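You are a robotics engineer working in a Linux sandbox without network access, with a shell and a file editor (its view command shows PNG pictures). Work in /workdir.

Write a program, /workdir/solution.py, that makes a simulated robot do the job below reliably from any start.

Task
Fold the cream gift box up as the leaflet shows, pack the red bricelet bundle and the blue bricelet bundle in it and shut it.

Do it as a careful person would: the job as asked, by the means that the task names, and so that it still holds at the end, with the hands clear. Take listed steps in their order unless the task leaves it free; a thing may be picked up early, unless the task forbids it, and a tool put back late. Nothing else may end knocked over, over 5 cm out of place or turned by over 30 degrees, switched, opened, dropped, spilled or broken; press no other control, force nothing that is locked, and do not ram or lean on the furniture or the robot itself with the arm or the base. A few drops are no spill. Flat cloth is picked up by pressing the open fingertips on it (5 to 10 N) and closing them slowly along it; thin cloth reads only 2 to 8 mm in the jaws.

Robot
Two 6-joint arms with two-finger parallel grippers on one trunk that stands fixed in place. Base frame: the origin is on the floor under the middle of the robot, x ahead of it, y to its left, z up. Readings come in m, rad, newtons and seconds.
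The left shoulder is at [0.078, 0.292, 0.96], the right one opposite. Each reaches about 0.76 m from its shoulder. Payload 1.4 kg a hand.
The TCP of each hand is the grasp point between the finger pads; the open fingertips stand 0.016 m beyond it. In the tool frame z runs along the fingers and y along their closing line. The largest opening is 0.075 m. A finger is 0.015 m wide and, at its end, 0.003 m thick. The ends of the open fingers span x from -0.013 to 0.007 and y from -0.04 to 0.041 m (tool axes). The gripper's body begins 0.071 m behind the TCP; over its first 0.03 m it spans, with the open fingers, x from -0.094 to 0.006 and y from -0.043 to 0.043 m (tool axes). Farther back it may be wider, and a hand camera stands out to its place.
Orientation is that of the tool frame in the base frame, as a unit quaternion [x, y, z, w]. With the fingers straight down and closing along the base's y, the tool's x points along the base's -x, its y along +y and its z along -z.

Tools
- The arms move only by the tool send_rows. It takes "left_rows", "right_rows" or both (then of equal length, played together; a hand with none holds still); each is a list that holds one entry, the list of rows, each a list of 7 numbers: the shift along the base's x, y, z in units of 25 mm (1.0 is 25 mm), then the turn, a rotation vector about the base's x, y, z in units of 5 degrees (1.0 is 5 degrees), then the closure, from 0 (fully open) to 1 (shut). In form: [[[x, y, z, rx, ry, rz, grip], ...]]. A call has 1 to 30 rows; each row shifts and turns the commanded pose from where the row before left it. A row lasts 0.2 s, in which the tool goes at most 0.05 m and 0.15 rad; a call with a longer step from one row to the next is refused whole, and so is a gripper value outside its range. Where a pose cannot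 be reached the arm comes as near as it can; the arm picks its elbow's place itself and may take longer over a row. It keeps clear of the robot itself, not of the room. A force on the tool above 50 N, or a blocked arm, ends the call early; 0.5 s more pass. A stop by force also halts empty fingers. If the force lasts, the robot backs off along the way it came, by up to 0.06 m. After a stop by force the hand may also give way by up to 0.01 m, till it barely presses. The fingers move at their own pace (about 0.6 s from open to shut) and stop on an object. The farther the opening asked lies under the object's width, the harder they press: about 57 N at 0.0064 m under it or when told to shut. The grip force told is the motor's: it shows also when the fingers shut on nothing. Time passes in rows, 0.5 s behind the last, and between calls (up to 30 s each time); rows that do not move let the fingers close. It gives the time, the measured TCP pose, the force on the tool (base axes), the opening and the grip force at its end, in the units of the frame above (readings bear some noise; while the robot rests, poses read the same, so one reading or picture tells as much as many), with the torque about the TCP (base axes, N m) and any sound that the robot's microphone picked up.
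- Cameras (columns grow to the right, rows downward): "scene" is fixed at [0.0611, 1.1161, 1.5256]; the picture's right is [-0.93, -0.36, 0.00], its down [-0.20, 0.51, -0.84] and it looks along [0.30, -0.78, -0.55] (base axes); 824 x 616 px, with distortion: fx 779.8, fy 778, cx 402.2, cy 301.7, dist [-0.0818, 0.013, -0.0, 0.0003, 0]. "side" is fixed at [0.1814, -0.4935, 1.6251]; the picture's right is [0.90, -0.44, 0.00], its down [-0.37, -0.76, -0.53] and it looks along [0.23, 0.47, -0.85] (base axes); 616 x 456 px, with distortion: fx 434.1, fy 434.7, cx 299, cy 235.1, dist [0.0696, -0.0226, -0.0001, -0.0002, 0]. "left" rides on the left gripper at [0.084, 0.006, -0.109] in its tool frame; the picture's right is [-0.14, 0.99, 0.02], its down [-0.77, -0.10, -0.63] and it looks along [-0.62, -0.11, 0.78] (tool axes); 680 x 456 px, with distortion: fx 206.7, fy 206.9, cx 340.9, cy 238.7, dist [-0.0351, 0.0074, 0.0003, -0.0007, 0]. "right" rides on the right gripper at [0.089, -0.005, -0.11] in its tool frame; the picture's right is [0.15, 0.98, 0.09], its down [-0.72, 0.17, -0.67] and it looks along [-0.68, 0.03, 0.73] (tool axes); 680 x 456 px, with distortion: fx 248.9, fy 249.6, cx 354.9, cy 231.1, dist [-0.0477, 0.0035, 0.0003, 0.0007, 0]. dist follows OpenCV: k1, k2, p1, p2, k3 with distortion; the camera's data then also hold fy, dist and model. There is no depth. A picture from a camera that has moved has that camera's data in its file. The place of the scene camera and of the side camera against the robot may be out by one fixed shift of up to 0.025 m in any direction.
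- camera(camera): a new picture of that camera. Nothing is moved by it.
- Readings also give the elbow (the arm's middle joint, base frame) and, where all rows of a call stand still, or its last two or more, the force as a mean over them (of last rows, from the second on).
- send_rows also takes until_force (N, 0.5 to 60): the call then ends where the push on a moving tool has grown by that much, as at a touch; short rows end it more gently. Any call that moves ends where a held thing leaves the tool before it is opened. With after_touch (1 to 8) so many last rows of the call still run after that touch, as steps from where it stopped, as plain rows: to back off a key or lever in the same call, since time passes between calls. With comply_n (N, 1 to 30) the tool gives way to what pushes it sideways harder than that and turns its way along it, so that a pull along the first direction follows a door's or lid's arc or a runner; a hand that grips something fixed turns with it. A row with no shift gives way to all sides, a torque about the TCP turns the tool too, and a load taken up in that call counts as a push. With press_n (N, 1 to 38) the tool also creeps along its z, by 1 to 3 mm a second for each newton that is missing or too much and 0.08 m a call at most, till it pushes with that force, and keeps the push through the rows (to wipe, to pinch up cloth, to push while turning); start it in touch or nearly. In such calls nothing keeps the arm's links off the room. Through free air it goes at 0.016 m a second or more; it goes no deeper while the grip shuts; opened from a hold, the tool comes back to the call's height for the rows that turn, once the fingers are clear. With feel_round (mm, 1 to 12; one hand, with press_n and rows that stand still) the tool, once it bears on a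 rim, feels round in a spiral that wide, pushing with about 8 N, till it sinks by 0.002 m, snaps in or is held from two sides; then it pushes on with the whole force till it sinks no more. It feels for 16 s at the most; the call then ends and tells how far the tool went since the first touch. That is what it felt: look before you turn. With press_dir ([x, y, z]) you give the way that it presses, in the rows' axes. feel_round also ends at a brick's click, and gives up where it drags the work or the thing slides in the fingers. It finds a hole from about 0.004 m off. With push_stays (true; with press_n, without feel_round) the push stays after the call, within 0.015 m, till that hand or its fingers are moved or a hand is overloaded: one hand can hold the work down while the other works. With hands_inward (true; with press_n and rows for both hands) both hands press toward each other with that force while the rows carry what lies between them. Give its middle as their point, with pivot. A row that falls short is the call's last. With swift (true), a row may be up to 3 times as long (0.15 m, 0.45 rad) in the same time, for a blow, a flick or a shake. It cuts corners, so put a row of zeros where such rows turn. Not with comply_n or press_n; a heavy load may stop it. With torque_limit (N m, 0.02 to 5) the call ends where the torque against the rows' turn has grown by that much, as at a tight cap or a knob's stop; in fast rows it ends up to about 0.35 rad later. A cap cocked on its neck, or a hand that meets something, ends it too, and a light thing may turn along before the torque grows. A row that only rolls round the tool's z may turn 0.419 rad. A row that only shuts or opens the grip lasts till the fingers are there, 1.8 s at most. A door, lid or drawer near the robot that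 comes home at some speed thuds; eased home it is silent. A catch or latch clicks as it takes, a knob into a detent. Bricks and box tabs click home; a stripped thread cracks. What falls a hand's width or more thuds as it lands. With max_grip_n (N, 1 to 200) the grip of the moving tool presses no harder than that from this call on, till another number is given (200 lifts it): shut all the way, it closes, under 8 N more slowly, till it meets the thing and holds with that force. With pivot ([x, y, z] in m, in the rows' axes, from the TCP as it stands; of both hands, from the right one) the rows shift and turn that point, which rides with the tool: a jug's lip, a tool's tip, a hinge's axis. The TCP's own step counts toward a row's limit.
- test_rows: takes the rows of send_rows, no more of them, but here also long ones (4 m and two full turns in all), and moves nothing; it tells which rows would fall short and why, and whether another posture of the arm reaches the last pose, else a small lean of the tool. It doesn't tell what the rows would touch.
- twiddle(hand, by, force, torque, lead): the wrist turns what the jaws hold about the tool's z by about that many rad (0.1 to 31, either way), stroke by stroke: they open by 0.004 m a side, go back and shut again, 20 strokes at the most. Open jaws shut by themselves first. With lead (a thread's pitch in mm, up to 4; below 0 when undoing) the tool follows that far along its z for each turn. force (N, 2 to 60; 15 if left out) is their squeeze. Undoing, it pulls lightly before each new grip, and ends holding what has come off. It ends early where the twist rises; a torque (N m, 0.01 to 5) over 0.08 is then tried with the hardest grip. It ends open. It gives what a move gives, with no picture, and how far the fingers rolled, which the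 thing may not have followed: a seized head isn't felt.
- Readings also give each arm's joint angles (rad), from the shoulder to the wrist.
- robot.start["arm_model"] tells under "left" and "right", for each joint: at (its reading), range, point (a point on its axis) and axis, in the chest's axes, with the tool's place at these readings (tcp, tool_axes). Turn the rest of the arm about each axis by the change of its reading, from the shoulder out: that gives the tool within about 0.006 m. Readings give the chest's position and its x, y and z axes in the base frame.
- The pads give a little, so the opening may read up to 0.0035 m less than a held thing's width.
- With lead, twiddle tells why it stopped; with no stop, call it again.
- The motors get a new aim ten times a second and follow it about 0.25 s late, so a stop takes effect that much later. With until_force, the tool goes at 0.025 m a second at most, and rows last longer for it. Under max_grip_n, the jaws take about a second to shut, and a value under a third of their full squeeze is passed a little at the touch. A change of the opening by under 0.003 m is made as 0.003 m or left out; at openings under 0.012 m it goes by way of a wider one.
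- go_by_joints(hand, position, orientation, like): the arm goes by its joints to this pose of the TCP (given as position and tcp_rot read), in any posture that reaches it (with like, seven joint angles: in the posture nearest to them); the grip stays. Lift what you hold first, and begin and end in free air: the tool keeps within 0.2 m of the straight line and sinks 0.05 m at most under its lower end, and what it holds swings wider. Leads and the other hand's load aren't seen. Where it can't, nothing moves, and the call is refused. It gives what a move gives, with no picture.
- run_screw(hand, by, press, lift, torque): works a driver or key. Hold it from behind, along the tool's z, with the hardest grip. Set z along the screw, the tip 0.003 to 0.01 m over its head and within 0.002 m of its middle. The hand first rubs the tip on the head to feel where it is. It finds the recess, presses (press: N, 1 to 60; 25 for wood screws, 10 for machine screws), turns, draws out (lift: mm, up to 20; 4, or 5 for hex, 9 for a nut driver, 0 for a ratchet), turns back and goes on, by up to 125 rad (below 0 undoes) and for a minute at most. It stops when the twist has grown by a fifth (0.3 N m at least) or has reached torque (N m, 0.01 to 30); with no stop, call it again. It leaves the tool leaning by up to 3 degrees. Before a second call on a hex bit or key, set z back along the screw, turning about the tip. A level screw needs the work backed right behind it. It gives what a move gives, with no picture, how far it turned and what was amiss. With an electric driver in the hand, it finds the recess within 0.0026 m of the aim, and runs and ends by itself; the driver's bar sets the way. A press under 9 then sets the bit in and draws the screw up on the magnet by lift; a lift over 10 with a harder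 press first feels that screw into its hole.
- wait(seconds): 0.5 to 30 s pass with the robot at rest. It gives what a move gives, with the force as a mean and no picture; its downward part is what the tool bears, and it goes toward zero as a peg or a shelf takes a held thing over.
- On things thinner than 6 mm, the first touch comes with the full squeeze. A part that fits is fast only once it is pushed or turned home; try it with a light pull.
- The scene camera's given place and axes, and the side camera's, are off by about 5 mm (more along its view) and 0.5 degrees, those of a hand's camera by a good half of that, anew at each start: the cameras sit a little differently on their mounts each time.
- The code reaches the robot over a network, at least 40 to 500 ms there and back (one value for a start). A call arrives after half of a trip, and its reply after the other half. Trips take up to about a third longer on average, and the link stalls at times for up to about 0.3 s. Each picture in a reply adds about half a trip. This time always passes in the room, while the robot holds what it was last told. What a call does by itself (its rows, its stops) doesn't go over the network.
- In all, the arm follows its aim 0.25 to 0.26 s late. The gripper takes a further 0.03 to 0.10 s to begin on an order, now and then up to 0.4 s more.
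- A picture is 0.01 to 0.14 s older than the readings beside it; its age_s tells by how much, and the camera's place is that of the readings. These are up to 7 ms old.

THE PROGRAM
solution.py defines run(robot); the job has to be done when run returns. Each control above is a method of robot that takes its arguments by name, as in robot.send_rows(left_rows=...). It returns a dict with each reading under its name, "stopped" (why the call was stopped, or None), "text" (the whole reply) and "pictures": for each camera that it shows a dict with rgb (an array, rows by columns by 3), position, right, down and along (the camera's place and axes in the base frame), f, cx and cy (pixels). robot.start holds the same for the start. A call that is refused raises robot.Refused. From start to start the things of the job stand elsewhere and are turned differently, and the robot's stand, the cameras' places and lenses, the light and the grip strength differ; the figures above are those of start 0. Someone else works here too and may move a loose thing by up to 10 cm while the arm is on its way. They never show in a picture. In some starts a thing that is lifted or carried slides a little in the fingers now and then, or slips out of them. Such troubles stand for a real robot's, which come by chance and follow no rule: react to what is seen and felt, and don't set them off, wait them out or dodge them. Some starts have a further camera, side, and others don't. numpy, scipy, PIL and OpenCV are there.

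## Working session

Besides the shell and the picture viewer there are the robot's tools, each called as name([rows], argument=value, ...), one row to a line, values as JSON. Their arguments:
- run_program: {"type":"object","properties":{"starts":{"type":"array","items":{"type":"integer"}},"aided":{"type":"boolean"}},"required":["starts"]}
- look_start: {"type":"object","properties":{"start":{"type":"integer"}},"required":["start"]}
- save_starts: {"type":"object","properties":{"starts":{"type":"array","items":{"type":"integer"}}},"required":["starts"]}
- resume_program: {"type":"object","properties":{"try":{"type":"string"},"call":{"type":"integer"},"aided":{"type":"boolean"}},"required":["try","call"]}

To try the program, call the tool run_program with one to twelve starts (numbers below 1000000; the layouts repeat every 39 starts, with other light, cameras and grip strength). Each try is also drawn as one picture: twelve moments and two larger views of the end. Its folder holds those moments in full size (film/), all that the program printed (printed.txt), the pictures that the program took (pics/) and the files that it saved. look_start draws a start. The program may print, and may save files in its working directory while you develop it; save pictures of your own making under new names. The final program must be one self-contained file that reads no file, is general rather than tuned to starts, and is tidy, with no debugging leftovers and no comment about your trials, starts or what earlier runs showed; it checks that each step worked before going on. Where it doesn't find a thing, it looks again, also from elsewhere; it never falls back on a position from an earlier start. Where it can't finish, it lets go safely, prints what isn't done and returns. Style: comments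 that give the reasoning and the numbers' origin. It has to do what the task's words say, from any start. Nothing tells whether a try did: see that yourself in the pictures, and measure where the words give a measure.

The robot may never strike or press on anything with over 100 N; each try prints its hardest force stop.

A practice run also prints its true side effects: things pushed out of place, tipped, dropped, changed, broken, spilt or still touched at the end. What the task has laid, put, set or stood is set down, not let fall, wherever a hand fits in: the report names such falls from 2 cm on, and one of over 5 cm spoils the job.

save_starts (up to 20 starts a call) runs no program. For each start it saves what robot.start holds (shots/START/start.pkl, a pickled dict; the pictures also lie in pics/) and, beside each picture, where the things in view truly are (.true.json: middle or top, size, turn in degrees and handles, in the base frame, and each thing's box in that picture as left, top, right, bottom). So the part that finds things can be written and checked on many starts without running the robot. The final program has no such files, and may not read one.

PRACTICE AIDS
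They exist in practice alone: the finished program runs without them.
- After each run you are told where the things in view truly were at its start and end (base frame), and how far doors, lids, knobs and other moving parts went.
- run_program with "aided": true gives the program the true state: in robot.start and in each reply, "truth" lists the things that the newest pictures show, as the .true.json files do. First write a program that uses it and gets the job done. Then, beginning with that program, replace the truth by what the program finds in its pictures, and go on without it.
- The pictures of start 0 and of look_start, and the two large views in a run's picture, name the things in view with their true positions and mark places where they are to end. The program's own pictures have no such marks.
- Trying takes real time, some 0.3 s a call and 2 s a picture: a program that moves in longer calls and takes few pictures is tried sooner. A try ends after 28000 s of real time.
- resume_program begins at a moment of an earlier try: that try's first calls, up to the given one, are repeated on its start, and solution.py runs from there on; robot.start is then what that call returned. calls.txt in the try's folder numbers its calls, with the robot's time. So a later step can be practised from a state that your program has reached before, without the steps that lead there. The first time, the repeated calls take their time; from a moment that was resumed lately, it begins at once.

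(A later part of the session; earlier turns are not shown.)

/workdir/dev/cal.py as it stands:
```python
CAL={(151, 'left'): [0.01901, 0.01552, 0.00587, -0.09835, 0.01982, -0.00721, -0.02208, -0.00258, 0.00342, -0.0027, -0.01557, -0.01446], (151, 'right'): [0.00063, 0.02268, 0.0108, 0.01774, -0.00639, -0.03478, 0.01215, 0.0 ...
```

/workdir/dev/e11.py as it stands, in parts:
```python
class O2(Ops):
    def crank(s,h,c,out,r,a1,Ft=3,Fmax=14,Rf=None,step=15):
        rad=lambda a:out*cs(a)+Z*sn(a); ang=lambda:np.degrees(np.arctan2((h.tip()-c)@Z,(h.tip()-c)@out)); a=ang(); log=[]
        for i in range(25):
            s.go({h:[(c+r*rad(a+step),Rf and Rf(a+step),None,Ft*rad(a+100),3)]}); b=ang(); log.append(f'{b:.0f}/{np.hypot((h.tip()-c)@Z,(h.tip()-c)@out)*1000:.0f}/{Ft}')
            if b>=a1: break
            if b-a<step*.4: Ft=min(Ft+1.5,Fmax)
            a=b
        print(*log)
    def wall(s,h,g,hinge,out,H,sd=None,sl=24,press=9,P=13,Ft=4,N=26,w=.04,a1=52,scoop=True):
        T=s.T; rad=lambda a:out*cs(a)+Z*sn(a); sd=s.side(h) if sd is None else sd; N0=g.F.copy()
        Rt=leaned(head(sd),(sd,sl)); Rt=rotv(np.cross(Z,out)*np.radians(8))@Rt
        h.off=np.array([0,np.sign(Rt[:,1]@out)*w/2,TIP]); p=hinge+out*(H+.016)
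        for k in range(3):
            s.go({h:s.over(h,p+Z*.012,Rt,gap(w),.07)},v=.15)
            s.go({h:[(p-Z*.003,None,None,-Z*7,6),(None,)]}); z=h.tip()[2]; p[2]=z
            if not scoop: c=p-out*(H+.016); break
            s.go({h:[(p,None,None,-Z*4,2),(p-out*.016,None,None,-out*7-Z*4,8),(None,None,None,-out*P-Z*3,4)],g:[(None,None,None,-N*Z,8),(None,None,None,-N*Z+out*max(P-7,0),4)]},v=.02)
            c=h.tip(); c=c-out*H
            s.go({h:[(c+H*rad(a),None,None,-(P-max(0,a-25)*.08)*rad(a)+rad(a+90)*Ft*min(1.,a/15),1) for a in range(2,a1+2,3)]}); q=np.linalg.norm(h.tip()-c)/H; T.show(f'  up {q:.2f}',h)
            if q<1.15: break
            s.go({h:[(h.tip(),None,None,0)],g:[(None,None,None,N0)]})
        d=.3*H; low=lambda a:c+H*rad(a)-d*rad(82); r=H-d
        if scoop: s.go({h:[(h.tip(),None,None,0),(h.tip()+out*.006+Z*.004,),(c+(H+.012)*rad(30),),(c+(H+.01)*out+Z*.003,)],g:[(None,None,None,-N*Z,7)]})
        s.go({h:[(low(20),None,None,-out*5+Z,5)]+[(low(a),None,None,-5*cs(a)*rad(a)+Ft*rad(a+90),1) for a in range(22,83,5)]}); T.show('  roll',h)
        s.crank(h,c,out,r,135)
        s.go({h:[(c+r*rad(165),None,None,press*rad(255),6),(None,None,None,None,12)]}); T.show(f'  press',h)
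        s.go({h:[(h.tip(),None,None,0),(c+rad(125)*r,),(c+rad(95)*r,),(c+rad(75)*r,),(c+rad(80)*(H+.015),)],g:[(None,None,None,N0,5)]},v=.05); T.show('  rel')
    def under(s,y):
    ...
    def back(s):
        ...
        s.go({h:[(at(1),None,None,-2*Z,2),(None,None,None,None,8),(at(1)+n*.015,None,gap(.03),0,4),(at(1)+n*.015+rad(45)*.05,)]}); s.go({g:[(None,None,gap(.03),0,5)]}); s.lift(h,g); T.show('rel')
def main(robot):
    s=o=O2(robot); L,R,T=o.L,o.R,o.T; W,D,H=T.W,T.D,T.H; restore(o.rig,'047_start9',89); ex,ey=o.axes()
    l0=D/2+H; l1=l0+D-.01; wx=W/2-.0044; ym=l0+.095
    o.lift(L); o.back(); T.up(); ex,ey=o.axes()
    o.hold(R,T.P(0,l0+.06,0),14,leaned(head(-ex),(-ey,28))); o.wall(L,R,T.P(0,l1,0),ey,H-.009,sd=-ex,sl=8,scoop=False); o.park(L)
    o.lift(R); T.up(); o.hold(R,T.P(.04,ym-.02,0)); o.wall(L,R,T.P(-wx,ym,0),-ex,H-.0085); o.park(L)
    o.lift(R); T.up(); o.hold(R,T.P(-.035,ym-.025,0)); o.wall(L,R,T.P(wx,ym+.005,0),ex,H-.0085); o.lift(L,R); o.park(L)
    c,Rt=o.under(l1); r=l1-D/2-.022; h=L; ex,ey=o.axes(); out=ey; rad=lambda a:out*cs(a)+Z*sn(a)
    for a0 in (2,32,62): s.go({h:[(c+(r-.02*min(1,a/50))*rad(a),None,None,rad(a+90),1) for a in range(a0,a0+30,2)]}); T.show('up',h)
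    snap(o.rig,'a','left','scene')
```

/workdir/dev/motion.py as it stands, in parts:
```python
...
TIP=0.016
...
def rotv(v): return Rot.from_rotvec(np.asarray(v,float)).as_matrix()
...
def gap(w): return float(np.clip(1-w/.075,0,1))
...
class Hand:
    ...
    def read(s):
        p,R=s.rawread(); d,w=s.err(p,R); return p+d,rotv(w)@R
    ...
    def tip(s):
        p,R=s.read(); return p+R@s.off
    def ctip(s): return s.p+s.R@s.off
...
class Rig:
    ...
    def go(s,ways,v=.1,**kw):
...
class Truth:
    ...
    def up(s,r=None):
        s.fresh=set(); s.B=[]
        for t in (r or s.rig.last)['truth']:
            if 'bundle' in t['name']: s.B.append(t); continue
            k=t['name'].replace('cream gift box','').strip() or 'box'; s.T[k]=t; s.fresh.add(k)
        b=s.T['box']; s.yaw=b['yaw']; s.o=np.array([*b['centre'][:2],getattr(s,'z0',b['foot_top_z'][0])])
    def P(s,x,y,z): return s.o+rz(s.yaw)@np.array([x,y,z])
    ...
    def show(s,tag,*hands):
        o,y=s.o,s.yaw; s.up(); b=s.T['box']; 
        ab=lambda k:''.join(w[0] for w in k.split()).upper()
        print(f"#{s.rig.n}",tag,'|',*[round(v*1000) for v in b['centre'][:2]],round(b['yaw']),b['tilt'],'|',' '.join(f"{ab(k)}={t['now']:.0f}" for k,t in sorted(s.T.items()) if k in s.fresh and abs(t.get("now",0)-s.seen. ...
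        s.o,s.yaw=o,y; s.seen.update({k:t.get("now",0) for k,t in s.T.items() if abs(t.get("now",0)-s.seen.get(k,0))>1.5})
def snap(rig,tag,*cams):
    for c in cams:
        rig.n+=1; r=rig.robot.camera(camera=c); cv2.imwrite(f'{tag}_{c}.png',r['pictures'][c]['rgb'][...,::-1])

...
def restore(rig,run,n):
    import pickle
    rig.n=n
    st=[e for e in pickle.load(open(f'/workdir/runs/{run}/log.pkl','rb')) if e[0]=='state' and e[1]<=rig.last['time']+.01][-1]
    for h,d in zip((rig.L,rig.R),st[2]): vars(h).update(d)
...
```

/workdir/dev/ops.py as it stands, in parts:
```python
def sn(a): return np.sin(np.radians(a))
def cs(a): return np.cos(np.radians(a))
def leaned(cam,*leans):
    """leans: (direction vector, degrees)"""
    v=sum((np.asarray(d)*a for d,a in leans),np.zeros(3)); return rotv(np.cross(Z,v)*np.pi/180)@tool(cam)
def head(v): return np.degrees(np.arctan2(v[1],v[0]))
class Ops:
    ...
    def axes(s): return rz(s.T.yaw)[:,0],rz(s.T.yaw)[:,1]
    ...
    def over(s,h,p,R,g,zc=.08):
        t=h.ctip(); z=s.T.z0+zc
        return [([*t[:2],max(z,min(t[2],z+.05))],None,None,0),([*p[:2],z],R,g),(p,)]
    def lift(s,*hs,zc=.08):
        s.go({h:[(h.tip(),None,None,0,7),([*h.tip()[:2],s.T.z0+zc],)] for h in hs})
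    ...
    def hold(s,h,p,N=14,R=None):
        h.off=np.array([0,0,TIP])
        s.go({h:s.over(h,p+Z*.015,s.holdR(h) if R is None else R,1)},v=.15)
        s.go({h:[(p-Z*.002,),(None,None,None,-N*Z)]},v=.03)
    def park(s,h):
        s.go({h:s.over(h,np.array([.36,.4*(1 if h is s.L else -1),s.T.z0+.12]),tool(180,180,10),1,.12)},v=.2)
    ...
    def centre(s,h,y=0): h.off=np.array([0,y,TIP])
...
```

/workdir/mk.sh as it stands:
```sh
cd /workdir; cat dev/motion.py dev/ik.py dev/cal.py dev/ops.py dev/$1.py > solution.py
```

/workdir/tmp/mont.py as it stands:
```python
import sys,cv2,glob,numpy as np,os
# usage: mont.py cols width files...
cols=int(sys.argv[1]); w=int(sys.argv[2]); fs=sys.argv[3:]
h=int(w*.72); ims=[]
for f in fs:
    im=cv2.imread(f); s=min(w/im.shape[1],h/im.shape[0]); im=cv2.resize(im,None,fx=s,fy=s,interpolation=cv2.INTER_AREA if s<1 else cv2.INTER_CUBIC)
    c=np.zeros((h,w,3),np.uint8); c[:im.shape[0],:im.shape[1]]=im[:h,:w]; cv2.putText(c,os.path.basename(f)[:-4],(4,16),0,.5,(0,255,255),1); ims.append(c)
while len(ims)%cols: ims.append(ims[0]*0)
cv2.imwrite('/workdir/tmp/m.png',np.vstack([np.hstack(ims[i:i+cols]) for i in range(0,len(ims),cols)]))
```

resume_program(try="047_start9", call=89, aided=true)

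```text
start 9: the program ran to its end; ended at 464 s after 75 calls; force stops 0; side effects: gift box front is still touched; gift box inner is still touched; gift box lid is still touched; picture: runs/053_start9/film.png
truly, at the start (base frame, m): cream gift box middle [0.405, -0.016, 0.738], turned 6.0 degrees; bricelet bundle middle [0.553, -0.382, 0.749], turned -113.0 degrees; cream gift box inside top [0.405, -0.015, 0.739], turned 6.0 degrees; bricelet bundle middle [0.401, 0.48, 0.749], turned -152.0 degrees; cream gift box lid middle [0.384, 0.196, 0.738], turned to 0.0 degrees (shut 90.0, open 0.0); cream gift box left lid wing middle [0.293, 0.191, 0.738], turned to 0.0 degrees (shut 90.0, open 0.0); cream gift box back wall middle [0.394, 0.093, 0.738], turned to -0.0 degrees (shut 90.0, open 0.0); cream gift box left back ear middle [0.294, 0.082, 0.738], turned to 0.0 degrees (shut 90.0, open 0.0); cream gift box lid flap middle [0.375, 0.296, 0.738], turned to 0.0 degrees (shut 90.0, open 0.0); cream gift box right lid wing middle [0.475, 0.209, 0.738], turned to 0.0 degrees (shut 90.0, open 0.0); cream gift box right back ear middle [0.495, 0.102, 0.738], turned to 0.0 degrees (shut 90.0, open 0.0); cream gift box left side middle [0.304, -0.026, 0.738], turned to -0.0 degrees (shut 90.0, open 0.0); cream gift box right side middle [0.506, -0.007, 0.738], turned to -0.0 degrees (shut 90.0, open 0.0); cream gift box front wall middle [0.416, -0.125, 0.738], turned to -0.0 degrees (shut 90.0, open 0.0); cream gift box left front ear middle [0.315, -0.134, 0.738], turned to -0.0 degrees (shut 90.0, open 0.0); cream gift box inner wall middle [0.421, -0.182, 0.738], turned to -0.0 degrees (shut 90.0, open 0.0)
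truly, at the end (base frame, m): cream gift box middle [0.394, -0.074, 0.738], turned 9.0 degrees; bricelet bundle middle [0.553, -0.382, 0.749], turned -113.0 degrees; cream gift box inside top [0.393, -0.073, 0.74], turned 9.0 degrees; bricelet bundle middle [0.401, 0.48, 0.749], turned -152.0 degrees; cream gift box inner wall middle [0.406, -0.151, 0.765], turned to 100.3 degrees (shut 90.0, open 0.0); cream gift box front wall middle [0.407, -0.157, 0.763], turned to 90.1 degrees (shut 90.0, open 0.0); cream gift box wall top middle [0.406, -0.154, 0.789], turned to 80.2 degrees (shut 90.0, open 0.0); cream gift box left front ear middle [0.359, -0.162, 0.763], turned to 89.6 degrees (shut 90.0, open 0.0); cream gift box lid flap middle [0.382, -0.005, 0.896], turned to 98.7 degrees (shut 90.0, open 0.0); cream gift box left side middle [0.319, -0.086, 0.764], turned to 89.9 degrees (shut 90.0, open 0.0); cream gift box right side middle [0.469, -0.062, 0.764], turned to 88.8 degrees (shut 90.0, open 0.0); cream gift box lid middle [0.376, 0.035, 0.829], turned to 88.9 degrees (shut 90.0, open 0.0); cream gift box left lid wing middle [0.311, 0.005, 0.827], turned to 98.6 degrees (shut 90.0, open 0.0); cream gift box right lid wing middle [0.446, 0.027, 0.827], turned to 100.4 degrees (shut 90.0, open 0.0); cream gift box left back ear middle [0.334, -0.005, 0.764], turned to 95.8 degrees (shut 90.0, open 0.0); cream gift box right back ear middle [0.429, 0.01, 0.764], turned to 96.4 degrees (shut 90.0, open 0.0)
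truly, parts that move: cream gift box lid turns from 90 (shut) to 0 (open) degrees: 0 at the start, -0.7 to 88.9 on the way, 88.9 at the end; cream gift box left lid wing turns from 90 (shut) to 0 (open) degrees: 0 at the start, 0 to 172 on the way, 98.6 at the end; cream gift box back wall turns from 90 (shut) to 0 (open) degrees: -0 at the start, -4.3 to 4.7 on the way, 4.7 at the end; cream gift box left back ear turns from 90 (shut) to 0 (open) degrees: 0 at the start, 0 to 95.8 on the way, 95.8 at the end; cream gift box lid flap turns from 90 (shut) to 0 (open) degrees: 0 at the start, -56.4 to 172 on the way, 98.7 at the end; cream gift box right lid wing turns from 90 (shut) to 0 (open) degrees: 0 at the start, 0 to 172 on the way, 100.4 at the end; cream gift box right back ear turns from 90 (shut) to 0 (open) degrees: 0 at the start, 0 to 96.4 on the way, 96.4 at the end; cream gift box left side turns from 90 (shut) to 0 (open) degrees: -0 at the start, -0 to 90 on the way, 89.9 at the end
#93 tilt | 385 -69 6 6 | FW=90 IW=100 LBE=85 LFE=90 LS=90 RBE=74 RS=90 WT=80 | r -8,-81,21 F5,1,-2 w8/59
#94 under | 385 -69 6 6 |  | l -9,316,7 F4,1,-1 w75/0
#95 back | 384 -71 6 0 | L=3 | r -9,-79,19 F-6,-2,10 w8/59
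#96 pinch | 385 -71 6 0 | L=8 LF=27 | l -5,297,61 F2,-2,-3 w2/59
#97 arc | 384 -62 7 4 | L=28 LF=1 WT=82 | l -1,254,146 F0,-2,-6 w2/59
#98 arc | 382 -55 8 8 | IW=97 L=83 LF=-56 RBE=76 WT=84 | l 1,92,204 F-5,8,-7 w2/59
#99 arc | 384 -57 7 2 | IW=100 L=12 LF=42 RBE=74 WT=80 | l -3,303,22 F2,-1,4 w2/59
#102 rel | 385 -71 6 0 | L=15 LF=17 |
#107   roll | 385 -71 6 1 | BW=-2 L=2 LF=83 | l 1,296,27 F0,4,0 w38/1
94/32/3 108/31/3 121/31/3 137/30/3
#112   press | 385 -71 6 1 | LF=172 | l 1,263,1 F-2,5,10 w38/0
#113   rel | 385 -71 6 1 | LF=99 |
#121   up 1.59 | 385 -71 6 0 | LLW=15 | l -33,218,52 F2,-2,-4 w40/0
#126   up 0.91 | 387 -72 6 0 | LLW=98 | l -65,230,38 F-6,0,-2 w40/2
#128   roll | 387 -72 6 0 |  | l -67,227,30 F-9,2,-1 w40/2
104/29/3 115/29/3 128/29/3 143/28/3
#133   press | 387 -72 6 0 | LLW=172 | l -41,229,4 F-5,0,6 w40/1
#134   rel | 387 -72 6 1 | LLW=99 |
#142   up 0.97 | 393 -67 8 0 | RLW=26 | l 99,240,14 F18,1,-2 w41/6
#144   roll | 393 -67 8 0 | RLW=60 | l 85,234,27 F6,2,1 w41/3
55/39/3 56/39/4.5 57/39/6.0 76/35/7.5 124/34/7.5 162/38/7.5
#151   press | 393 -67 8 0 | RLW=172 | l 25,237,4 F3,2,15 w40/0
#152   rel | 393 -67 8 0 | RLW=100 |
#157 tilt | 393 -73 9 6 | L=4 | r -8,-81,21 F5,1,-2 w8/59
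#158 under | 393 -73 9 6 | BW=-4 L=6 | l -10,275,4 F2,0,1 w75/0
#159 back | 393 -74 9 0 | BW=-0 L=11 | r -9,-79,19 F-6,-1,9 w8/59
#160 up | 393 -74 9 0 | BW=5 L=37 | l -3,235,90 F0,1,-4 w75/0
#161 up | 393 -74 9 1 | L=64 | l -4,168,145 F-1,2,-3 w75/0
#162 up | 394 -74 9 0 | LBE=96 L=89 RBE=96 | l -7,86,166 F-4,6,0 w75/0
```

```bash
cd /workdir
python3 - <<'EOF'
s=open('/workdir/dev/e11.py').read()
s=s[:s.index('def main')]+'''    def ear2(s,h,sx,sy,a0,a1=165,r=.04):
        T=s.T; T.up(); ex,ey=s.axes(); h.off=np.array([0,0,TIP]); u=Z; n=-sx*ex; c=T.P(sx*T.W/2,sy*(T.D/2-.003),.0015)+u*(T.H-.021)
        rad=lambda a:sy*ey*cs(a)+n*sn(a)
        Rt=lambda a:np.column_stack([sx*rad(a),np.cross(-u,sx*rad(a)),-u])
        s.go({h:s.over(h,c+r*rad(a0)+u*.04,Rt(a0),gap(.05))},v=.15)
        s.go({h:[(c+r*rad(a0),),(None,None,1,None,5)]},v=.06)
        s.go({h:[(c+r*rad(a),Rt(a),None,np.r_[0,0,0,np.cross(rad(0),rad(90))*.07],1) for a in np.linspace(a0,a1,15)]+[(None,None,None,None,10)]}); T.show(f'  twist',h)
        s.go({h:[(c+r*rad(a),Rt(a),None,0,1) for a in np.linspace(a1,98,11)]+[(None,None,gap(.02),None,3),(c+r*rad(98)+u*.045,)]}); T.show(f'  rel')
def main(robot):
    s=o=O2(robot); L,R,T=o.L,o.R,o.T; W,D,H=T.W,T.D,T.H; restore(o.rig,'047_start9',89); ex,ey=o.axes()
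    l0=D/2+H; l1=l0+D-.01; wx=W/2-.0044; ym=l0+.095
    o.lift(L); o.park(L); g=R; s.centre(g); p=T.P(-.008,-D/2+.0034,H-.03); Rg=leaned(head(-ex),(-ex,8))
    s.go({g:s.over(g,p+Z*.05,Rg,gap(.045),.1)}); s.go({g:[(p,),(None,None,1,None,4),(p+[-.02,.02,0],),(None,None,None,-8*Z)]},v=.06)
    o.ear2(L,1,1,74); o.ear2(L,-1,1,85); s.go({g:[(None,None,None,0),(p,),(None,None,gap(.03),0,5)]}); o.lift(L,R)
    o.back(); T.up(); ex,ey=o.axes(); show=T.show; T.show=lambda t,*h:show(t,*h) if 'rel' in t or 'up' in t else T.up()
    o.hold(R,T.P(0,l0+.06,0),14,leaned(head(-ex),(-ey,28))); o.wall(L,R,T.P(0,l1,0),ey,H-.009,sd=-ex,sl=8,scoop=False); o.park(L)
    o.lift(R); T.up(); o.hold(R,T.P(.04,ym-.02,0)); o.wall(L,R,T.P(-wx,ym,0),-ex,H-.0085); o.park(L)
    o.lift(R); T.up(); o.hold(R,T.P(-.035,ym-.025,0)); o.wall(L,R,T.P(wx,ym+.005,0),ex,H-.0085); o.lift(L,R); o.park(L)
    c,Rt=o.under(l1); r=l1-D/2-.022; h=L; ex,ey=o.axes(); out=ey; rad=lambda a:out*cs(a)+Z*sn(a)
    for a0 in (2,32,62): s.go({h:[(c+(r-.02*min(1,a/50))*rad(a),None,None,rad(a+90),1) for a in range(a0,a0+30,2)]}); T.show('up',h)
    snap(o.rig,'a','left','scene')
'''
open('/workdir/dev/e11.py','w').write(s)
EOF
sh mk.sh e11
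```

```text
(no output)
```

resume_program(try="047_start9", call=89, aided=true)

```text
start 9: the program ran to its end; ended at 288 s after 7 calls; force stops 0; side effects: gift box front is still touched; gift box inner is still touched; gift box right back ear is still touched; picture: runs/054_start9/film.png
truly, at the start (base frame, m): cream gift box middle [0.405, -0.016, 0.738], turned 6.0 degrees; bricelet bundle middle [0.553, -0.382, 0.749], turned -113.0 degrees; cream gift box inside top [0.405, -0.015, 0.739], turned 6.0 degrees; bricelet bundle middle [0.401, 0.48, 0.749], turned -152.0 degrees; cream gift box lid middle [0.384, 0.196, 0.738], turned to 0.0 degrees (shut 90.0, open 0.0); cream gift box left lid wing middle [0.293, 0.191, 0.738], turned to 0.0 degrees (shut 90.0, open 0.0); cream gift box back wall middle [0.394, 0.093, 0.738], turned to -0.0 degrees (shut 90.0, open 0.0); cream gift box left back ear middle [0.294, 0.082, 0.738], turned to 0.0 degrees (shut 90.0, open 0.0); cream gift box lid flap middle [0.375, 0.296, 0.738], turned to 0.0 degrees (shut 90.0, open 0.0); cream gift box right lid wing middle [0.475, 0.209, 0.738], turned to 0.0 degrees (shut 90.0, open 0.0); cream gift box right back ear middle [0.495, 0.102, 0.738], turned to 0.0 degrees (shut 90.0, open 0.0); cream gift box left side middle [0.304, -0.026, 0.738], turned to -0.0 degrees (shut 90.0, open 0.0); cream gift box right side middle [0.506, -0.007, 0.738], turned to -0.0 degrees (shut 90.0, open 0.0); cream gift box front wall middle [0.416, -0.125, 0.738], turned to -0.0 degrees (shut 90.0, open 0.0); cream gift box left front ear middle [0.315, -0.134, 0.738], turned to -0.0 degrees (shut 90.0, open 0.0); cream gift box inner wall middle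 [0.421, -0.182, 0.738], turned to -0.0 degrees (shut 90.0, open 0.0)
truly, at the end (base frame, m): cream gift box middle [0.366, -0.049, 0.738], turned 6.0 degrees; bricelet bundle middle [0.553, -0.382, 0.749], turned -113.0 degrees; cream gift box inside top [0.366, -0.047, 0.739], turned 6.0 degrees; bricelet bundle middle [0.401, 0.48, 0.749], turned -152.0 degrees; cream gift box inner wall middle [0.374, -0.126, 0.765], turned to 99.8 degrees (shut 90.0, open 0.0); cream gift box front wall middle [0.375, -0.132, 0.763], turned to 89.8 degrees (shut 90.0, open 0.0); cream gift box wall top middle [0.375, -0.129, 0.789], turned to 80.7 degrees (shut 90.0, open 0.0); cream gift box right back ear middle [0.423, 0.013, 0.763], turned to 152.1 degrees (shut 90.0, open 0.0); cream gift box left front ear middle [0.326, -0.134, 0.763], turned to 89.6 degrees (shut 90.0, open 0.0); cream gift box right side middle [0.442, -0.041, 0.763], turned to 90.4 degrees (shut 90.0, open 0.0); cream gift box back wall middle [0.355, 0.06, 0.738], turned to -0.1 degrees (shut 90.0, open 0.0); cream gift box left side middle [0.291, -0.056, 0.763], turned to 90.0 degrees (shut 90.0, open 0.0); cream gift box left back ear middle [0.311, 0.029, 0.763], turned to 84.8 degrees (shut 90.0, open 0.0); cream gift box right lid wing middle [0.435, 0.177, 0.738], turned to 0.1 degrees (shut 90.0, open 0.0); cream gift box lid middle [0.344, 0.164, 0.738], turned to 0.0 degrees (shut 90.0, open 0.0); cream gift box left lid wing middle [0.253, 0.158, 0.738], turned to 0.1 degrees (shut 90.0, open 0.0)
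truly, parts that move: cream gift box lid turns from 90 (shut) to 0 (open) degrees: 0 at the start, 0 to 0 on the way, 0 at the end; cream gift box left lid wing turns from 90 (shut) to 0 (open) degrees: 0 at the start, 0 to 0.1 on the way, 0.1 at the end; cream gift box back wall turns from 90 (shut) to 0 (open) degrees: -0 at the start, -0.1 to -0 on the way, -0.1 at the end; cream gift box left back ear turns from 90 (shut) to 0 (open) degrees: 0 at the start, 0 to 85 on the way, 84.8 at the end; cream gift box lid flap turns from 90 (shut) to 0 (open) degrees: 0 at the start, 0 to 0.2 on the way, 0.2 at the end; cream gift box right lid wing turns from 90 (shut) to 0 (open) degrees: 0 at the start, 0 to 0.1 on the way, 0.1 at the end; cream gift box right back ear turns from 90 (shut) to 0 (open) degrees: 0 at the start, 0 to 152.1 on the way, 152.1 at the end; cream gift box left side turns from 90 (shut) to 0 (open) degrees: -0 at the start, -0 to 90 on the way, 90 at the end
   !! ['left hw 14 (row 14: the arm would meet the other arm; short by 0.005 m and 0.105 rad)']
```

```bash
cd /workdir && python3 - <<'EOF'
s=open('/workdir/dev/e11.py').read()
s=s.replace("(p+[-.02,.02,0],),(None,None,None,-8*Z)]},v=.06)","(p+[-.02,.02,0],),(None,None,gap(.03),0,5)]},v=.06); o.lift(R); T.up(); o.hold(R,T.P(0,-D/2+.003,H),10,leaned(head(-ex),(-ey,30)))")
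s=s.replace("s.go({g:[(None,None,None,0),(p,),(None,None,gap(.03),0,5)]}); o.lift(L,R)","o.lift(L,R); T.up(); p1=T.P(-.008,-D/2+.0034,H-.03); s.go({g:s.over(g,p1+Z*.05,Rg,gap(.045),.1),L:[(T.P(0,.25,.12),)]}); s.go({g:[(p1,),(None,None,1,None,4),(p,),(None,None,gap(.03),0,5)]},v=.06); o.lift(R)")
open('/workdir/dev/e11.py','w').write(s)
EOF
sh mk.sh e11
```

```text
(no output)
```

resume_program(try="047_start9", call=89, aided=true)

```text
start 9: the program ran to its end; ended at 527 s after 95 calls; force stops 0; side effects: gift box front is still touched; gift box inner is still touched; gift box lid is still touched; picture: runs/055_start9/film.png
truly, at the start (base frame, m): cream gift box middle [0.405, -0.016, 0.738], turned 6.0 degrees; bricelet bundle middle [0.553, -0.382, 0.749], turned -113.0 degrees; cream gift box inside top [0.405, -0.015, 0.739], turned 6.0 degrees; bricelet bundle middle [0.401, 0.48, 0.749], turned -152.0 degrees; cream gift box lid middle [0.384, 0.196, 0.738], turned to 0.0 degrees (shut 90.0, open 0.0); cream gift box left lid wing middle [0.293, 0.191, 0.738], turned to 0.0 degrees (shut 90.0, open 0.0); cream gift box back wall middle [0.394, 0.093, 0.738], turned to -0.0 degrees (shut 90.0, open 0.0); cream gift box left back ear middle [0.294, 0.082, 0.738], turned to 0.0 degrees (shut 90.0, open 0.0); cream gift box lid flap middle [0.375, 0.296, 0.738], turned to 0.0 degrees (shut 90.0, open 0.0); cream gift box right lid wing middle [0.475, 0.209, 0.738], turned to 0.0 degrees (shut 90.0, open 0.0); cream gift box right back ear middle [0.495, 0.102, 0.738], turned to 0.0 degrees (shut 90.0, open 0.0); cream gift box left side middle [0.304, -0.026, 0.738], turned to -0.0 degrees (shut 90.0, open 0.0);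 cream gift box right side middle [0.506, -0.007, 0.738], turned to -0.0 degrees (shut 90.0, open 0.0); cream gift box front wall middle [0.416, -0.125, 0.738], turned to -0.0 degrees (shut 90.0, open 0.0); cream gift box left front ear middle [0.315, -0.134, 0.738], turned to -0.0 degrees (shut 90.0, open 0.0); cream gift box inner wall middle [0.421, -0.182, 0.738], turned to -0.0 degrees (shut 90.0, open 0.0)
truly, at the end (base frame, m): cream gift box middle [0.389, -0.081, 0.738], turned 7.0 degrees; bricelet bundle middle [0.553, -0.382, 0.749], turned -113.0 degrees; cream gift box inside top [0.389, -0.08, 0.739], turned 7.0 degrees; bricelet bundle middle [0.401, 0.48, 0.749], turned -152.0 degrees; cream gift box inner wall middle [0.399, -0.158, 0.765], turned to 99.3 degrees (shut 90.0, open 0.0); cream gift box front wall middle [0.4, -0.164, 0.764], turned to 90.3 degrees (shut 90.0, open 0.0); cream gift box wall top middle [0.399, -0.161, 0.789], turned to 81.2 degrees (shut 90.0, open 0.0); cream gift box lid flap middle [0.382, -0.027, 0.941], turned to 98.4 degrees (shut 90.0, open 0.0); cream gift box left front ear middle [0.351, -0.167, 0.764], turned to 89.8 degrees (shut 90.0, open 0.0); cream gift box lid middle [0.379, -0.001, 0.867], turned to 7.9 degrees (shut 90.0, open 0.0); cream gift box left lid wing middle [0.314, -0.029, 0.869], turned to 98.5 degrees (shut 90.0, open 0.0); cream gift box left side middle [0.314, -0.091, 0.764], turned to 89.7 degrees (shut 90.0, open 0.0); cream gift box right lid wing middle [0.449, -0.012, 0.869], turned to 99.0 degrees (shut 90.0, open 0.0); cream gift box right side middle [0.465, -0.072, 0.763], turned to 88.8 degrees (shut 90.0, open 0.0); cream gift box left back ear middle [0.332, -0.009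, 0.764], turned to 94.0 degrees (shut 90.0, open 0.0); cream gift box back wall middle [0.378, 0.004, 0.763], turned to 86.4 degrees (shut 90.0, open 0.0)
truly, parts that move: cream gift box lid turns from 90 (shut) to 0 (open) degrees: 0 at the start, -2.6 to 10.2 on the way, 7.9 at the end; cream gift box left lid wing turns from 90 (shut) to 0 (open) degrees: 0 at the start, 0 to 172 on the way, 98.5 at the end; cream gift box back wall turns from 90 (shut) to 0 (open) degrees: -0 at the start, -0.6 to 86.4 on the way, 86.4 at the end; cream gift box left back ear turns from 90 (shut) to 0 (open) degrees: 0 at the start, 0 to 164.5 on the way, 94 at the end; cream gift box lid flap turns from 90 (shut) to 0 (open) degrees: 0 at the start, -47.6 to 172 on the way, 98.4 at the end; cream gift box right lid wing turns from 90 (shut) to 0 (open) degrees: 0 at the start, 0 to 172 on the way, 99 at the end; cream gift box right back ear turns from 90 (shut) to 0 (open) degrees: 0 at the start, 0 to 156.5 on the way, 88.1 at the end; cream gift box left side turns from 90 (shut) to 0 (open) degrees: -0 at the start, -0 to 90 on the way, 89.7 at the end
#99   twist | 365 -52 10 0 | FW=90 IW=99 LBE=85 LFE=90 LS=90 RBE=156 RS=89 WT=80 | l 62,44,29 F3,-2,0 w2/59
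#100   rel | 366 -51 9 0 | RBE=88 |
#103   twist | 366 -51 9 0 | LBE=164 | l -65,42,30 F3,-5,0 w2/60
#104   rel | 366 -51 9 0 | LBE=94 |
#111 tilt | 388 -70 6 6 |  | r -9,-81,20 F4,1,-2 w8/58
#112 under | 388 -70 6 6 |  | l -8,316,6 F1,2,-2 w75/0
#113 back | 389 -74 6 0 | L=3 | r -11,-78,17 F-4,-3,8 w8/59
#114 pinch | 388 -72 6 0 | L=8 LF=26 | l -15,297,59 F3,-2,-3 w3/6
#115 arc | 387 -67 7 2 | L=10 LF=3 | l -8,254,148 F0,-1,-6 w2/59
#116 arc | 388 -65 7 3 | BW=84 L=6 LF=-48 WT=82 | l -5,85,225 F-5,5,-3 w2/58
#117 arc | 387 -66 7 0 | L=0 LF=41 | l -12,304,25 F0,-4,3 w2/58
#120 rel | 388 -73 7 0 | L=-1 LF=19 |
96/32/3 110/32/3 124/32/3 139/32/3
#131   rel | 387 -72 7 9 | BW=9 LF=99 |
#139   up 1.86 | 388 -73 7 9 |  | l 44,206,80 F-1,0,0 w40/0
#144   up 1.00 | 388 -73 7 9 | LLW=49 | l -96,232,31 F-10,0,2 w41/5
86/30/3 98/30/4.5 114/30/4.5 130/30/4.5 148/29/4.5
#153   rel | 388 -73 7 9 | LLW=99 |
#161   up 1.05 | 389 -73 7 8 | RLW=38 | l 96,239,21 F14,0,0 w41/6
74/35/3 82/34/4.5 89/33/4.5 99/33/4.5 115/31/4.5 132/30/4.5 142/29/4.5
#172   rel | 389 -73 7 8 | RLW=99 |
#180 up | 389 -81 7 0 | BW=34 L=2 | l -6,228,91 F1,1,-3 w75/0
#181 up | 389 -81 7 0 | L=6 | l -6,161,147 F0,1,-3 w75/0
#182 up | 389 -81 7 0 | BW=86 L=8 | l -8,78,167 F1,1,0 w75/0
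```

```bash
cd /workdir
python3 - <<'EOF'
s=open('/workdir/dev/e11.py').read()
s=s[:s.index('def main')]+'''def main(robot):
    s=o=O2(robot); L,R,T=o.L,o.R,o.T; W,D,H=T.W,T.D,T.H; restore(o.rig,'055_start9',179); ex,ey=o.axes(); h,g=L,R
    out=ey; rad=lambda a:out*cs(a)+Z*sn(a); Rt=lambda l:rotv(np.cross(Z,out)*np.radians(l))@leaned(head(-ex),(-ex,5))
    p=g.tip(); p[2]=T.z0+H; c=T.P(-.008,D/2,0); s.go({g:[(None,None,gap(.03),0,7)]}); o.hold(g,p,10,leaned(head(-ex),(-ey,35))); T.show('hold',g)
    r=H+D-.01-.022
    s.go({h:[(c+(r-.02*min(1,a/50))*rad(a),None,None,rad(a+90),1) for a in range(2,92,3)]}); T.show('up',h)
    c=c+Z*H; r=r-.02-H
    s.go({h:[(c+r*rad(a),Rt(np.interp(a,[90,135],[45,55])),None,1.5*rad(a+90),1) for a in range(93,136,3)]}); T.show('lid',h)
    t=h.ctip(); s.centre(h); s.go({h:[(t+rad(125)*.0375*(1-k/6),None,k/6,None,1) for k in range(1,7)]}); T.show('shut',h)
    for a0,a1 in((138,156),(158,166),(168,174),(176,182)):
        s.go({h:[(c+r*rad(a),Rt(np.interp(a,[135,180],[55,25])),None,2*rad(a+90),1) for a in range(a0,a1+1,2)]}); T.show('lid',h)
    for F in (6,12): s.go({h:[(None,None,None,-F*Z),(None,)]}); T.show('press',h)
    o.lift(L,R,zc=.12); T.show('end'); snap(o.rig,'a','left','right','scene')
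'''
open('/workdir/dev/e11.py','w').write(s)
EOF
sh mk.sh e11
```

```text
(no output)
```

resume_program(try="055_start9", call=179, aided=true)

```text
start 9: the program ran to its end; ended at 547 s after 16 calls; force stops 0; side effects: gift box lid is still touched; picture: runs/056_start9/film.png
truly, at the start (base frame, m): cream gift box middle [0.405, -0.016, 0.738], turned 6.0 degrees; bricelet bundle middle [0.553, -0.382, 0.749], turned -113.0 degrees; cream gift box inside top [0.405, -0.015, 0.739], turned 6.0 degrees; bricelet bundle middle [0.401, 0.48, 0.749], turned -152.0 degrees; cream gift box lid middle [0.384, 0.196, 0.738], turned to 0.0 degrees (shut 90.0, open 0.0); cream gift box left lid wing middle [0.293, 0.191, 0.738], turned to 0.0 degrees (shut 90.0, open 0.0); cream gift box back wall middle [0.394, 0.093, 0.738], turned to -0.0 degrees (shut 90.0, open 0.0); cream gift box left back ear middle [0.294, 0.082, 0.738], turned to 0.0 degrees (shut 90.0, open 0.0); cream gift box lid flap middle [0.375, 0.296, 0.738], turned to 0.0 degrees (shut 90.0, open 0.0); cream gift box right lid wing middle [0.475, 0.209, 0.738], turned to 0.0 degrees (shut 90.0, open 0.0); cream gift box right back ear middle [0.495, 0.102, 0.738], turned to 0.0 degrees (shut 90.0, open 0.0); cream gift box left side middle [0.304, -0.026, 0.738], turned to -0.0 degrees (shut 90.0, open 0.0); cream gift box right side middle [0.506, -0.007, 0.738], turned to -0.0 degrees (shut 90.0, open 0.0); cream gift box front wall middle [0.416, -0.125, 0.738], turned to -0.0 degrees (shut 90.0, open 0.0); cream gift box left front ear middle [0.315, -0.134, 0.738], turned to -0.0 degrees (shut 90.0, open 0.0); cream gift box inner wall middle [0.421, -0.182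, 0.738], turned to -0.0 degrees (shut 90.0, open 0.0)
truly, at the end (base frame, m): cream gift box middle [0.388, -0.083, 0.738], turned 8.0 degrees; bricelet bundle middle [0.553, -0.382, 0.749], turned -113.0 degrees; cream gift box inside top [0.388, -0.081, 0.739], turned 8.0 degrees; bricelet bundle middle [0.401, 0.48, 0.749], turned -152.0 degrees; cream gift box lid flap middle [0.395, -0.135, 0.851], turned to 98.8 degrees (shut 90.0, open 0.0); cream gift box lid middle [0.385, -0.061, 0.83], turned to 65.0 degrees (shut 90.0, open 0.0); cream gift box left lid wing middle [0.319, -0.083, 0.814], turned to 98.4 degrees (shut 90.0, open 0.0); cream gift box wall top middle [0.399, -0.163, 0.789], turned to 80.8 degrees (shut 90.0, open 0.0); cream gift box right lid wing middle [0.454, -0.065, 0.814], turned to 98.9 degrees (shut 90.0, open 0.0); cream gift box inner wall middle [0.398, -0.159, 0.765], turned to 98.3 degrees (shut 90.0, open 0.0); cream gift box front wall middle [0.399, -0.166, 0.763], turned to 89.5 degrees (shut 90.0, open 0.0); cream gift box left side middle [0.313, -0.093, 0.763], turned to 89.7 degrees (shut 90.0, open 0.0); cream gift box right side middle [0.463, -0.073, 0.763], turned to 89.5 degrees (shut 90.0, open 0.0); cream gift box left back ear middle [0.33, -0.009, 0.763], turned to 89.4 degrees (shut 90.0, open 0.0); cream gift box back wall middle [0.376, 0.003, 0.763], turned to 83.5 degrees (shut 90.0, open 0.0); cream gift box right back ear middle [0.424, 0.004, 0.763], turned to 89.2 degrees (shut 90.0, open 0.0)
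truly, parts that move: cream gift box lid turns from 90 (shut) to 0 (open) degrees: 0 at the start, -2.6 to 92.3 on the way, 65 at the end; cream gift box left lid wing turns from 90 (shut) to 0 (open) degrees: 0 at the start, 0 to 172 on the way, 98.4 at the end; cream gift box back wall turns from 90 (shut) to 0 (open) degrees: -0 at the start, -0.6 to 90.5 on the way, 83.5 at the end; cream gift box left back ear turns from 90 (shut) to 0 (open) degrees: 0 at the start, 0 to 164.5 on the way, 89.4 at the end; cream gift box lid flap turns from 90 (shut) to 0 (open) degrees: 0 at the start, -47.6 to 172 on the way, 98.8 at the end; cream gift box right lid wing turns from 90 (shut) to 0 (open) degrees: 0 at the start, 0 to 172 on the way, 98.9 at the end; cream gift box right back ear turns from 90 (shut) to 0 (open) degrees: 0 at the start, 0 to 156.5 on the way, 89.2 at the end; cream gift box left side turns from 90 (shut) to 0 (open) degrees: -0 at the start, -0 to 90 on the way, 89.7 at the end
#182 hold | 388 -81 7 0 | BW=8 FW=90 IW=98 LBE=94 LFE=90 LLW=98 LS=90 L=-2 LF=98 RLW=99 RS=89 WT=81 | r -8,-80,48 F-4,0,12 w0/44
#183 up | 388 -81 7 0 | BW=83 L=8 | l -6,85,168 F-4,4,-1 w75/0
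#184 lid | 388 -81 7 0 | BW=90 L=44 | l -8,2,131 F1,1,3 w75/0
#185 shut | 388 -81 7 0 |  | l -8,0,134 F0,-1,4 w0/41
#186 lid | 388 -81 7 0 | L=66 | l -9,-23,97 F-5,6,0 w0/41
#187 lid | 388 -81 7 0 | L=75 | l -9,-30,78 F-4,5,1 w0/41
#188 lid | 388 -81 7 0 | L=84 | l -9,-32,61 F-4,5,1 w0/42
#189 lid | 388 -81 7 0 | L=92 | l -9,-33,45 F2,0,2 w0/41
#190 press | 388 -81 7 0 |  | l -9,-31,44 F0,1,6 w0/41
#191 press | 388 -81 7 0 |  | l -8,-30,43 F-2,1,13 w0/41
#192 end | 388 -83 8 0 | BW=84 LBE=89 L=65 |
```

```bash
cd /workdir
python3 tmp/mont.py 3 520 runs/056_start9/a_left.png runs/056_start9/a_right.png runs/056_start9/a_scene.png
python3 - <<'EOF'
s=open('/workdir/dev/e11.py').read()
s=s.replace("""        s.crank(h,c,out,r,135)
        s.go({h:[(c+r*rad(165),None,None,press*rad(255),6),(None,None,None,None,12)]})""","""        s.crank(h,c,out,r,135 if press else 130)
        s.go({h:[(c+r*rad(165),None,None,press*rad(255),6)]*(press>0)+[(None,None,None,None,12)]})""")
s=s[:s.index('def main')]+'''    def close(s,c):
        o=s; L,R,T=o.L,o.R,o.T; W,D,H=T.W,T.D,T.H; ex,ey=o.axes(); h,g=L,R
        out=ey; rad=lambda a:out*cs(a)+Z*sn(a); Rt=lambda l:rotv(np.cross(Z,out)*np.radians(l))@leaned(head(-ex),(-ex,5))
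        p=g.tip(); p[2]=T.z0+H; s.go({g:[(None,None,gap(.03),0,7)]}); o.hold(g,p,10,leaned(head(-ex),(-ey,35))); T.show('hold',g)
        r=H+D-.01-.022
        s.go({h:[(c+(r-.02*min(1,a/50))*rad(a),None,None,rad(a+90),1) for a in range(2,92,3)]}); T.show('up',h)
        c=c+Z*H; r=r-.02-H
        s.go({h:[(c+r*rad(a),Rt(np.interp(a,[90,135],[45,55])),None,1.5*rad(a+90),1) for a in range(93,136,3)]}); T.show('lid',h)
        t=h.ctip(); s.centre(h); s.go({h:[(t+rad(125)*.0375*(1-k/6),None,k/6,None,1) for k in range(1,7)]}); T.show('shut',h)
        p=g.tip(); Rg=leaned(head(-ex),(-ey,28)); w=.04; n=rad(28)
        s.go({g:[(p+Z*.008,Rg,None,0,6),(p+Z*.008+ey*.012-n*w/2,None,gap(w),None,5),(p-Z*.006+ey*.012-n*w/2,),(p-Z*.006+ey*.006-n*w/2,None,None,-2*Z,3)]},v=.04); T.show('horn',g)
        for a0,a1 in((138,150),(152,158),(160,166),(168,172)):
            s.go({h:[(c+r*rad(a),Rt(np.interp(a,[135,180],[55,25])),None,3*rad(a+90),1) for a in range(a0,a1+1,2)]}); T.show('lid',h,g)
        snap(o.rig,'b','right','scene')
        s.go({g:[(g.ctip()+rad(118)*.03,None,None,0,6)]}); T.show('out',h)
        s.go({h:[(c+r*rad(a),Rt(np.interp(a,[135,180],[55,25])),None,3*rad(a+90),1) for a in range(174,183,2)]}); T.show('lid',h)
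        for F in (8,16): s.go({h:[(None,None,None,-F*Z),(None,None,None,None,8)]}); T.show('press',h)
        o.lift(L,zc=.15); T.show('end'); snap(o.rig,'a','left','right','scene')
def main(robot):
    s=o=O2(robot); L,R,T=o.L,o.R,o.T; W,D,H=T.W,T.D,T.H; restore(o.rig,'055_start9',120); ex,ey=o.axes(); h,g=L,R
    l0=D/2+H; l1=l0+D-.01; wx=W/2-.0044; ym=l0+.095
    show=T.show; T.show=lambda t,*h:show(t,*h) if 'rel' in t or 'up' in t or 'press' in t else T.up()
    o.hold(R,T.P(0,l0+.06,0),14,leaned(head(-ex),(-ey,28))); o.wall(L,R,T.P(0,l1,0),ey,H-.009,sd=-ex,sl=8,scoop=False,press=0); o.park(L)
    o.lift(R); T.up(); o.hold(R,T.P(.04,ym-.02,0)); o.wall(L,R,T.P(-wx,ym,0),-ex,H-.0085); o.park(L)
    o.lift(R); T.up(); o.hold(R,T.P(-.035,ym-.025,0)); o.wall(L,R,T.P(wx,ym+.005,0),ex,H-.0085); o.lift(L,R); o.park(L)
    c,Rt=o.under(l1); T.show=show; T.show('ready'); o.close(c)
'''
open('/workdir/dev/e11.py','w').write(s)
EOF
sh mk.sh e11
```

```text
(no output)
```

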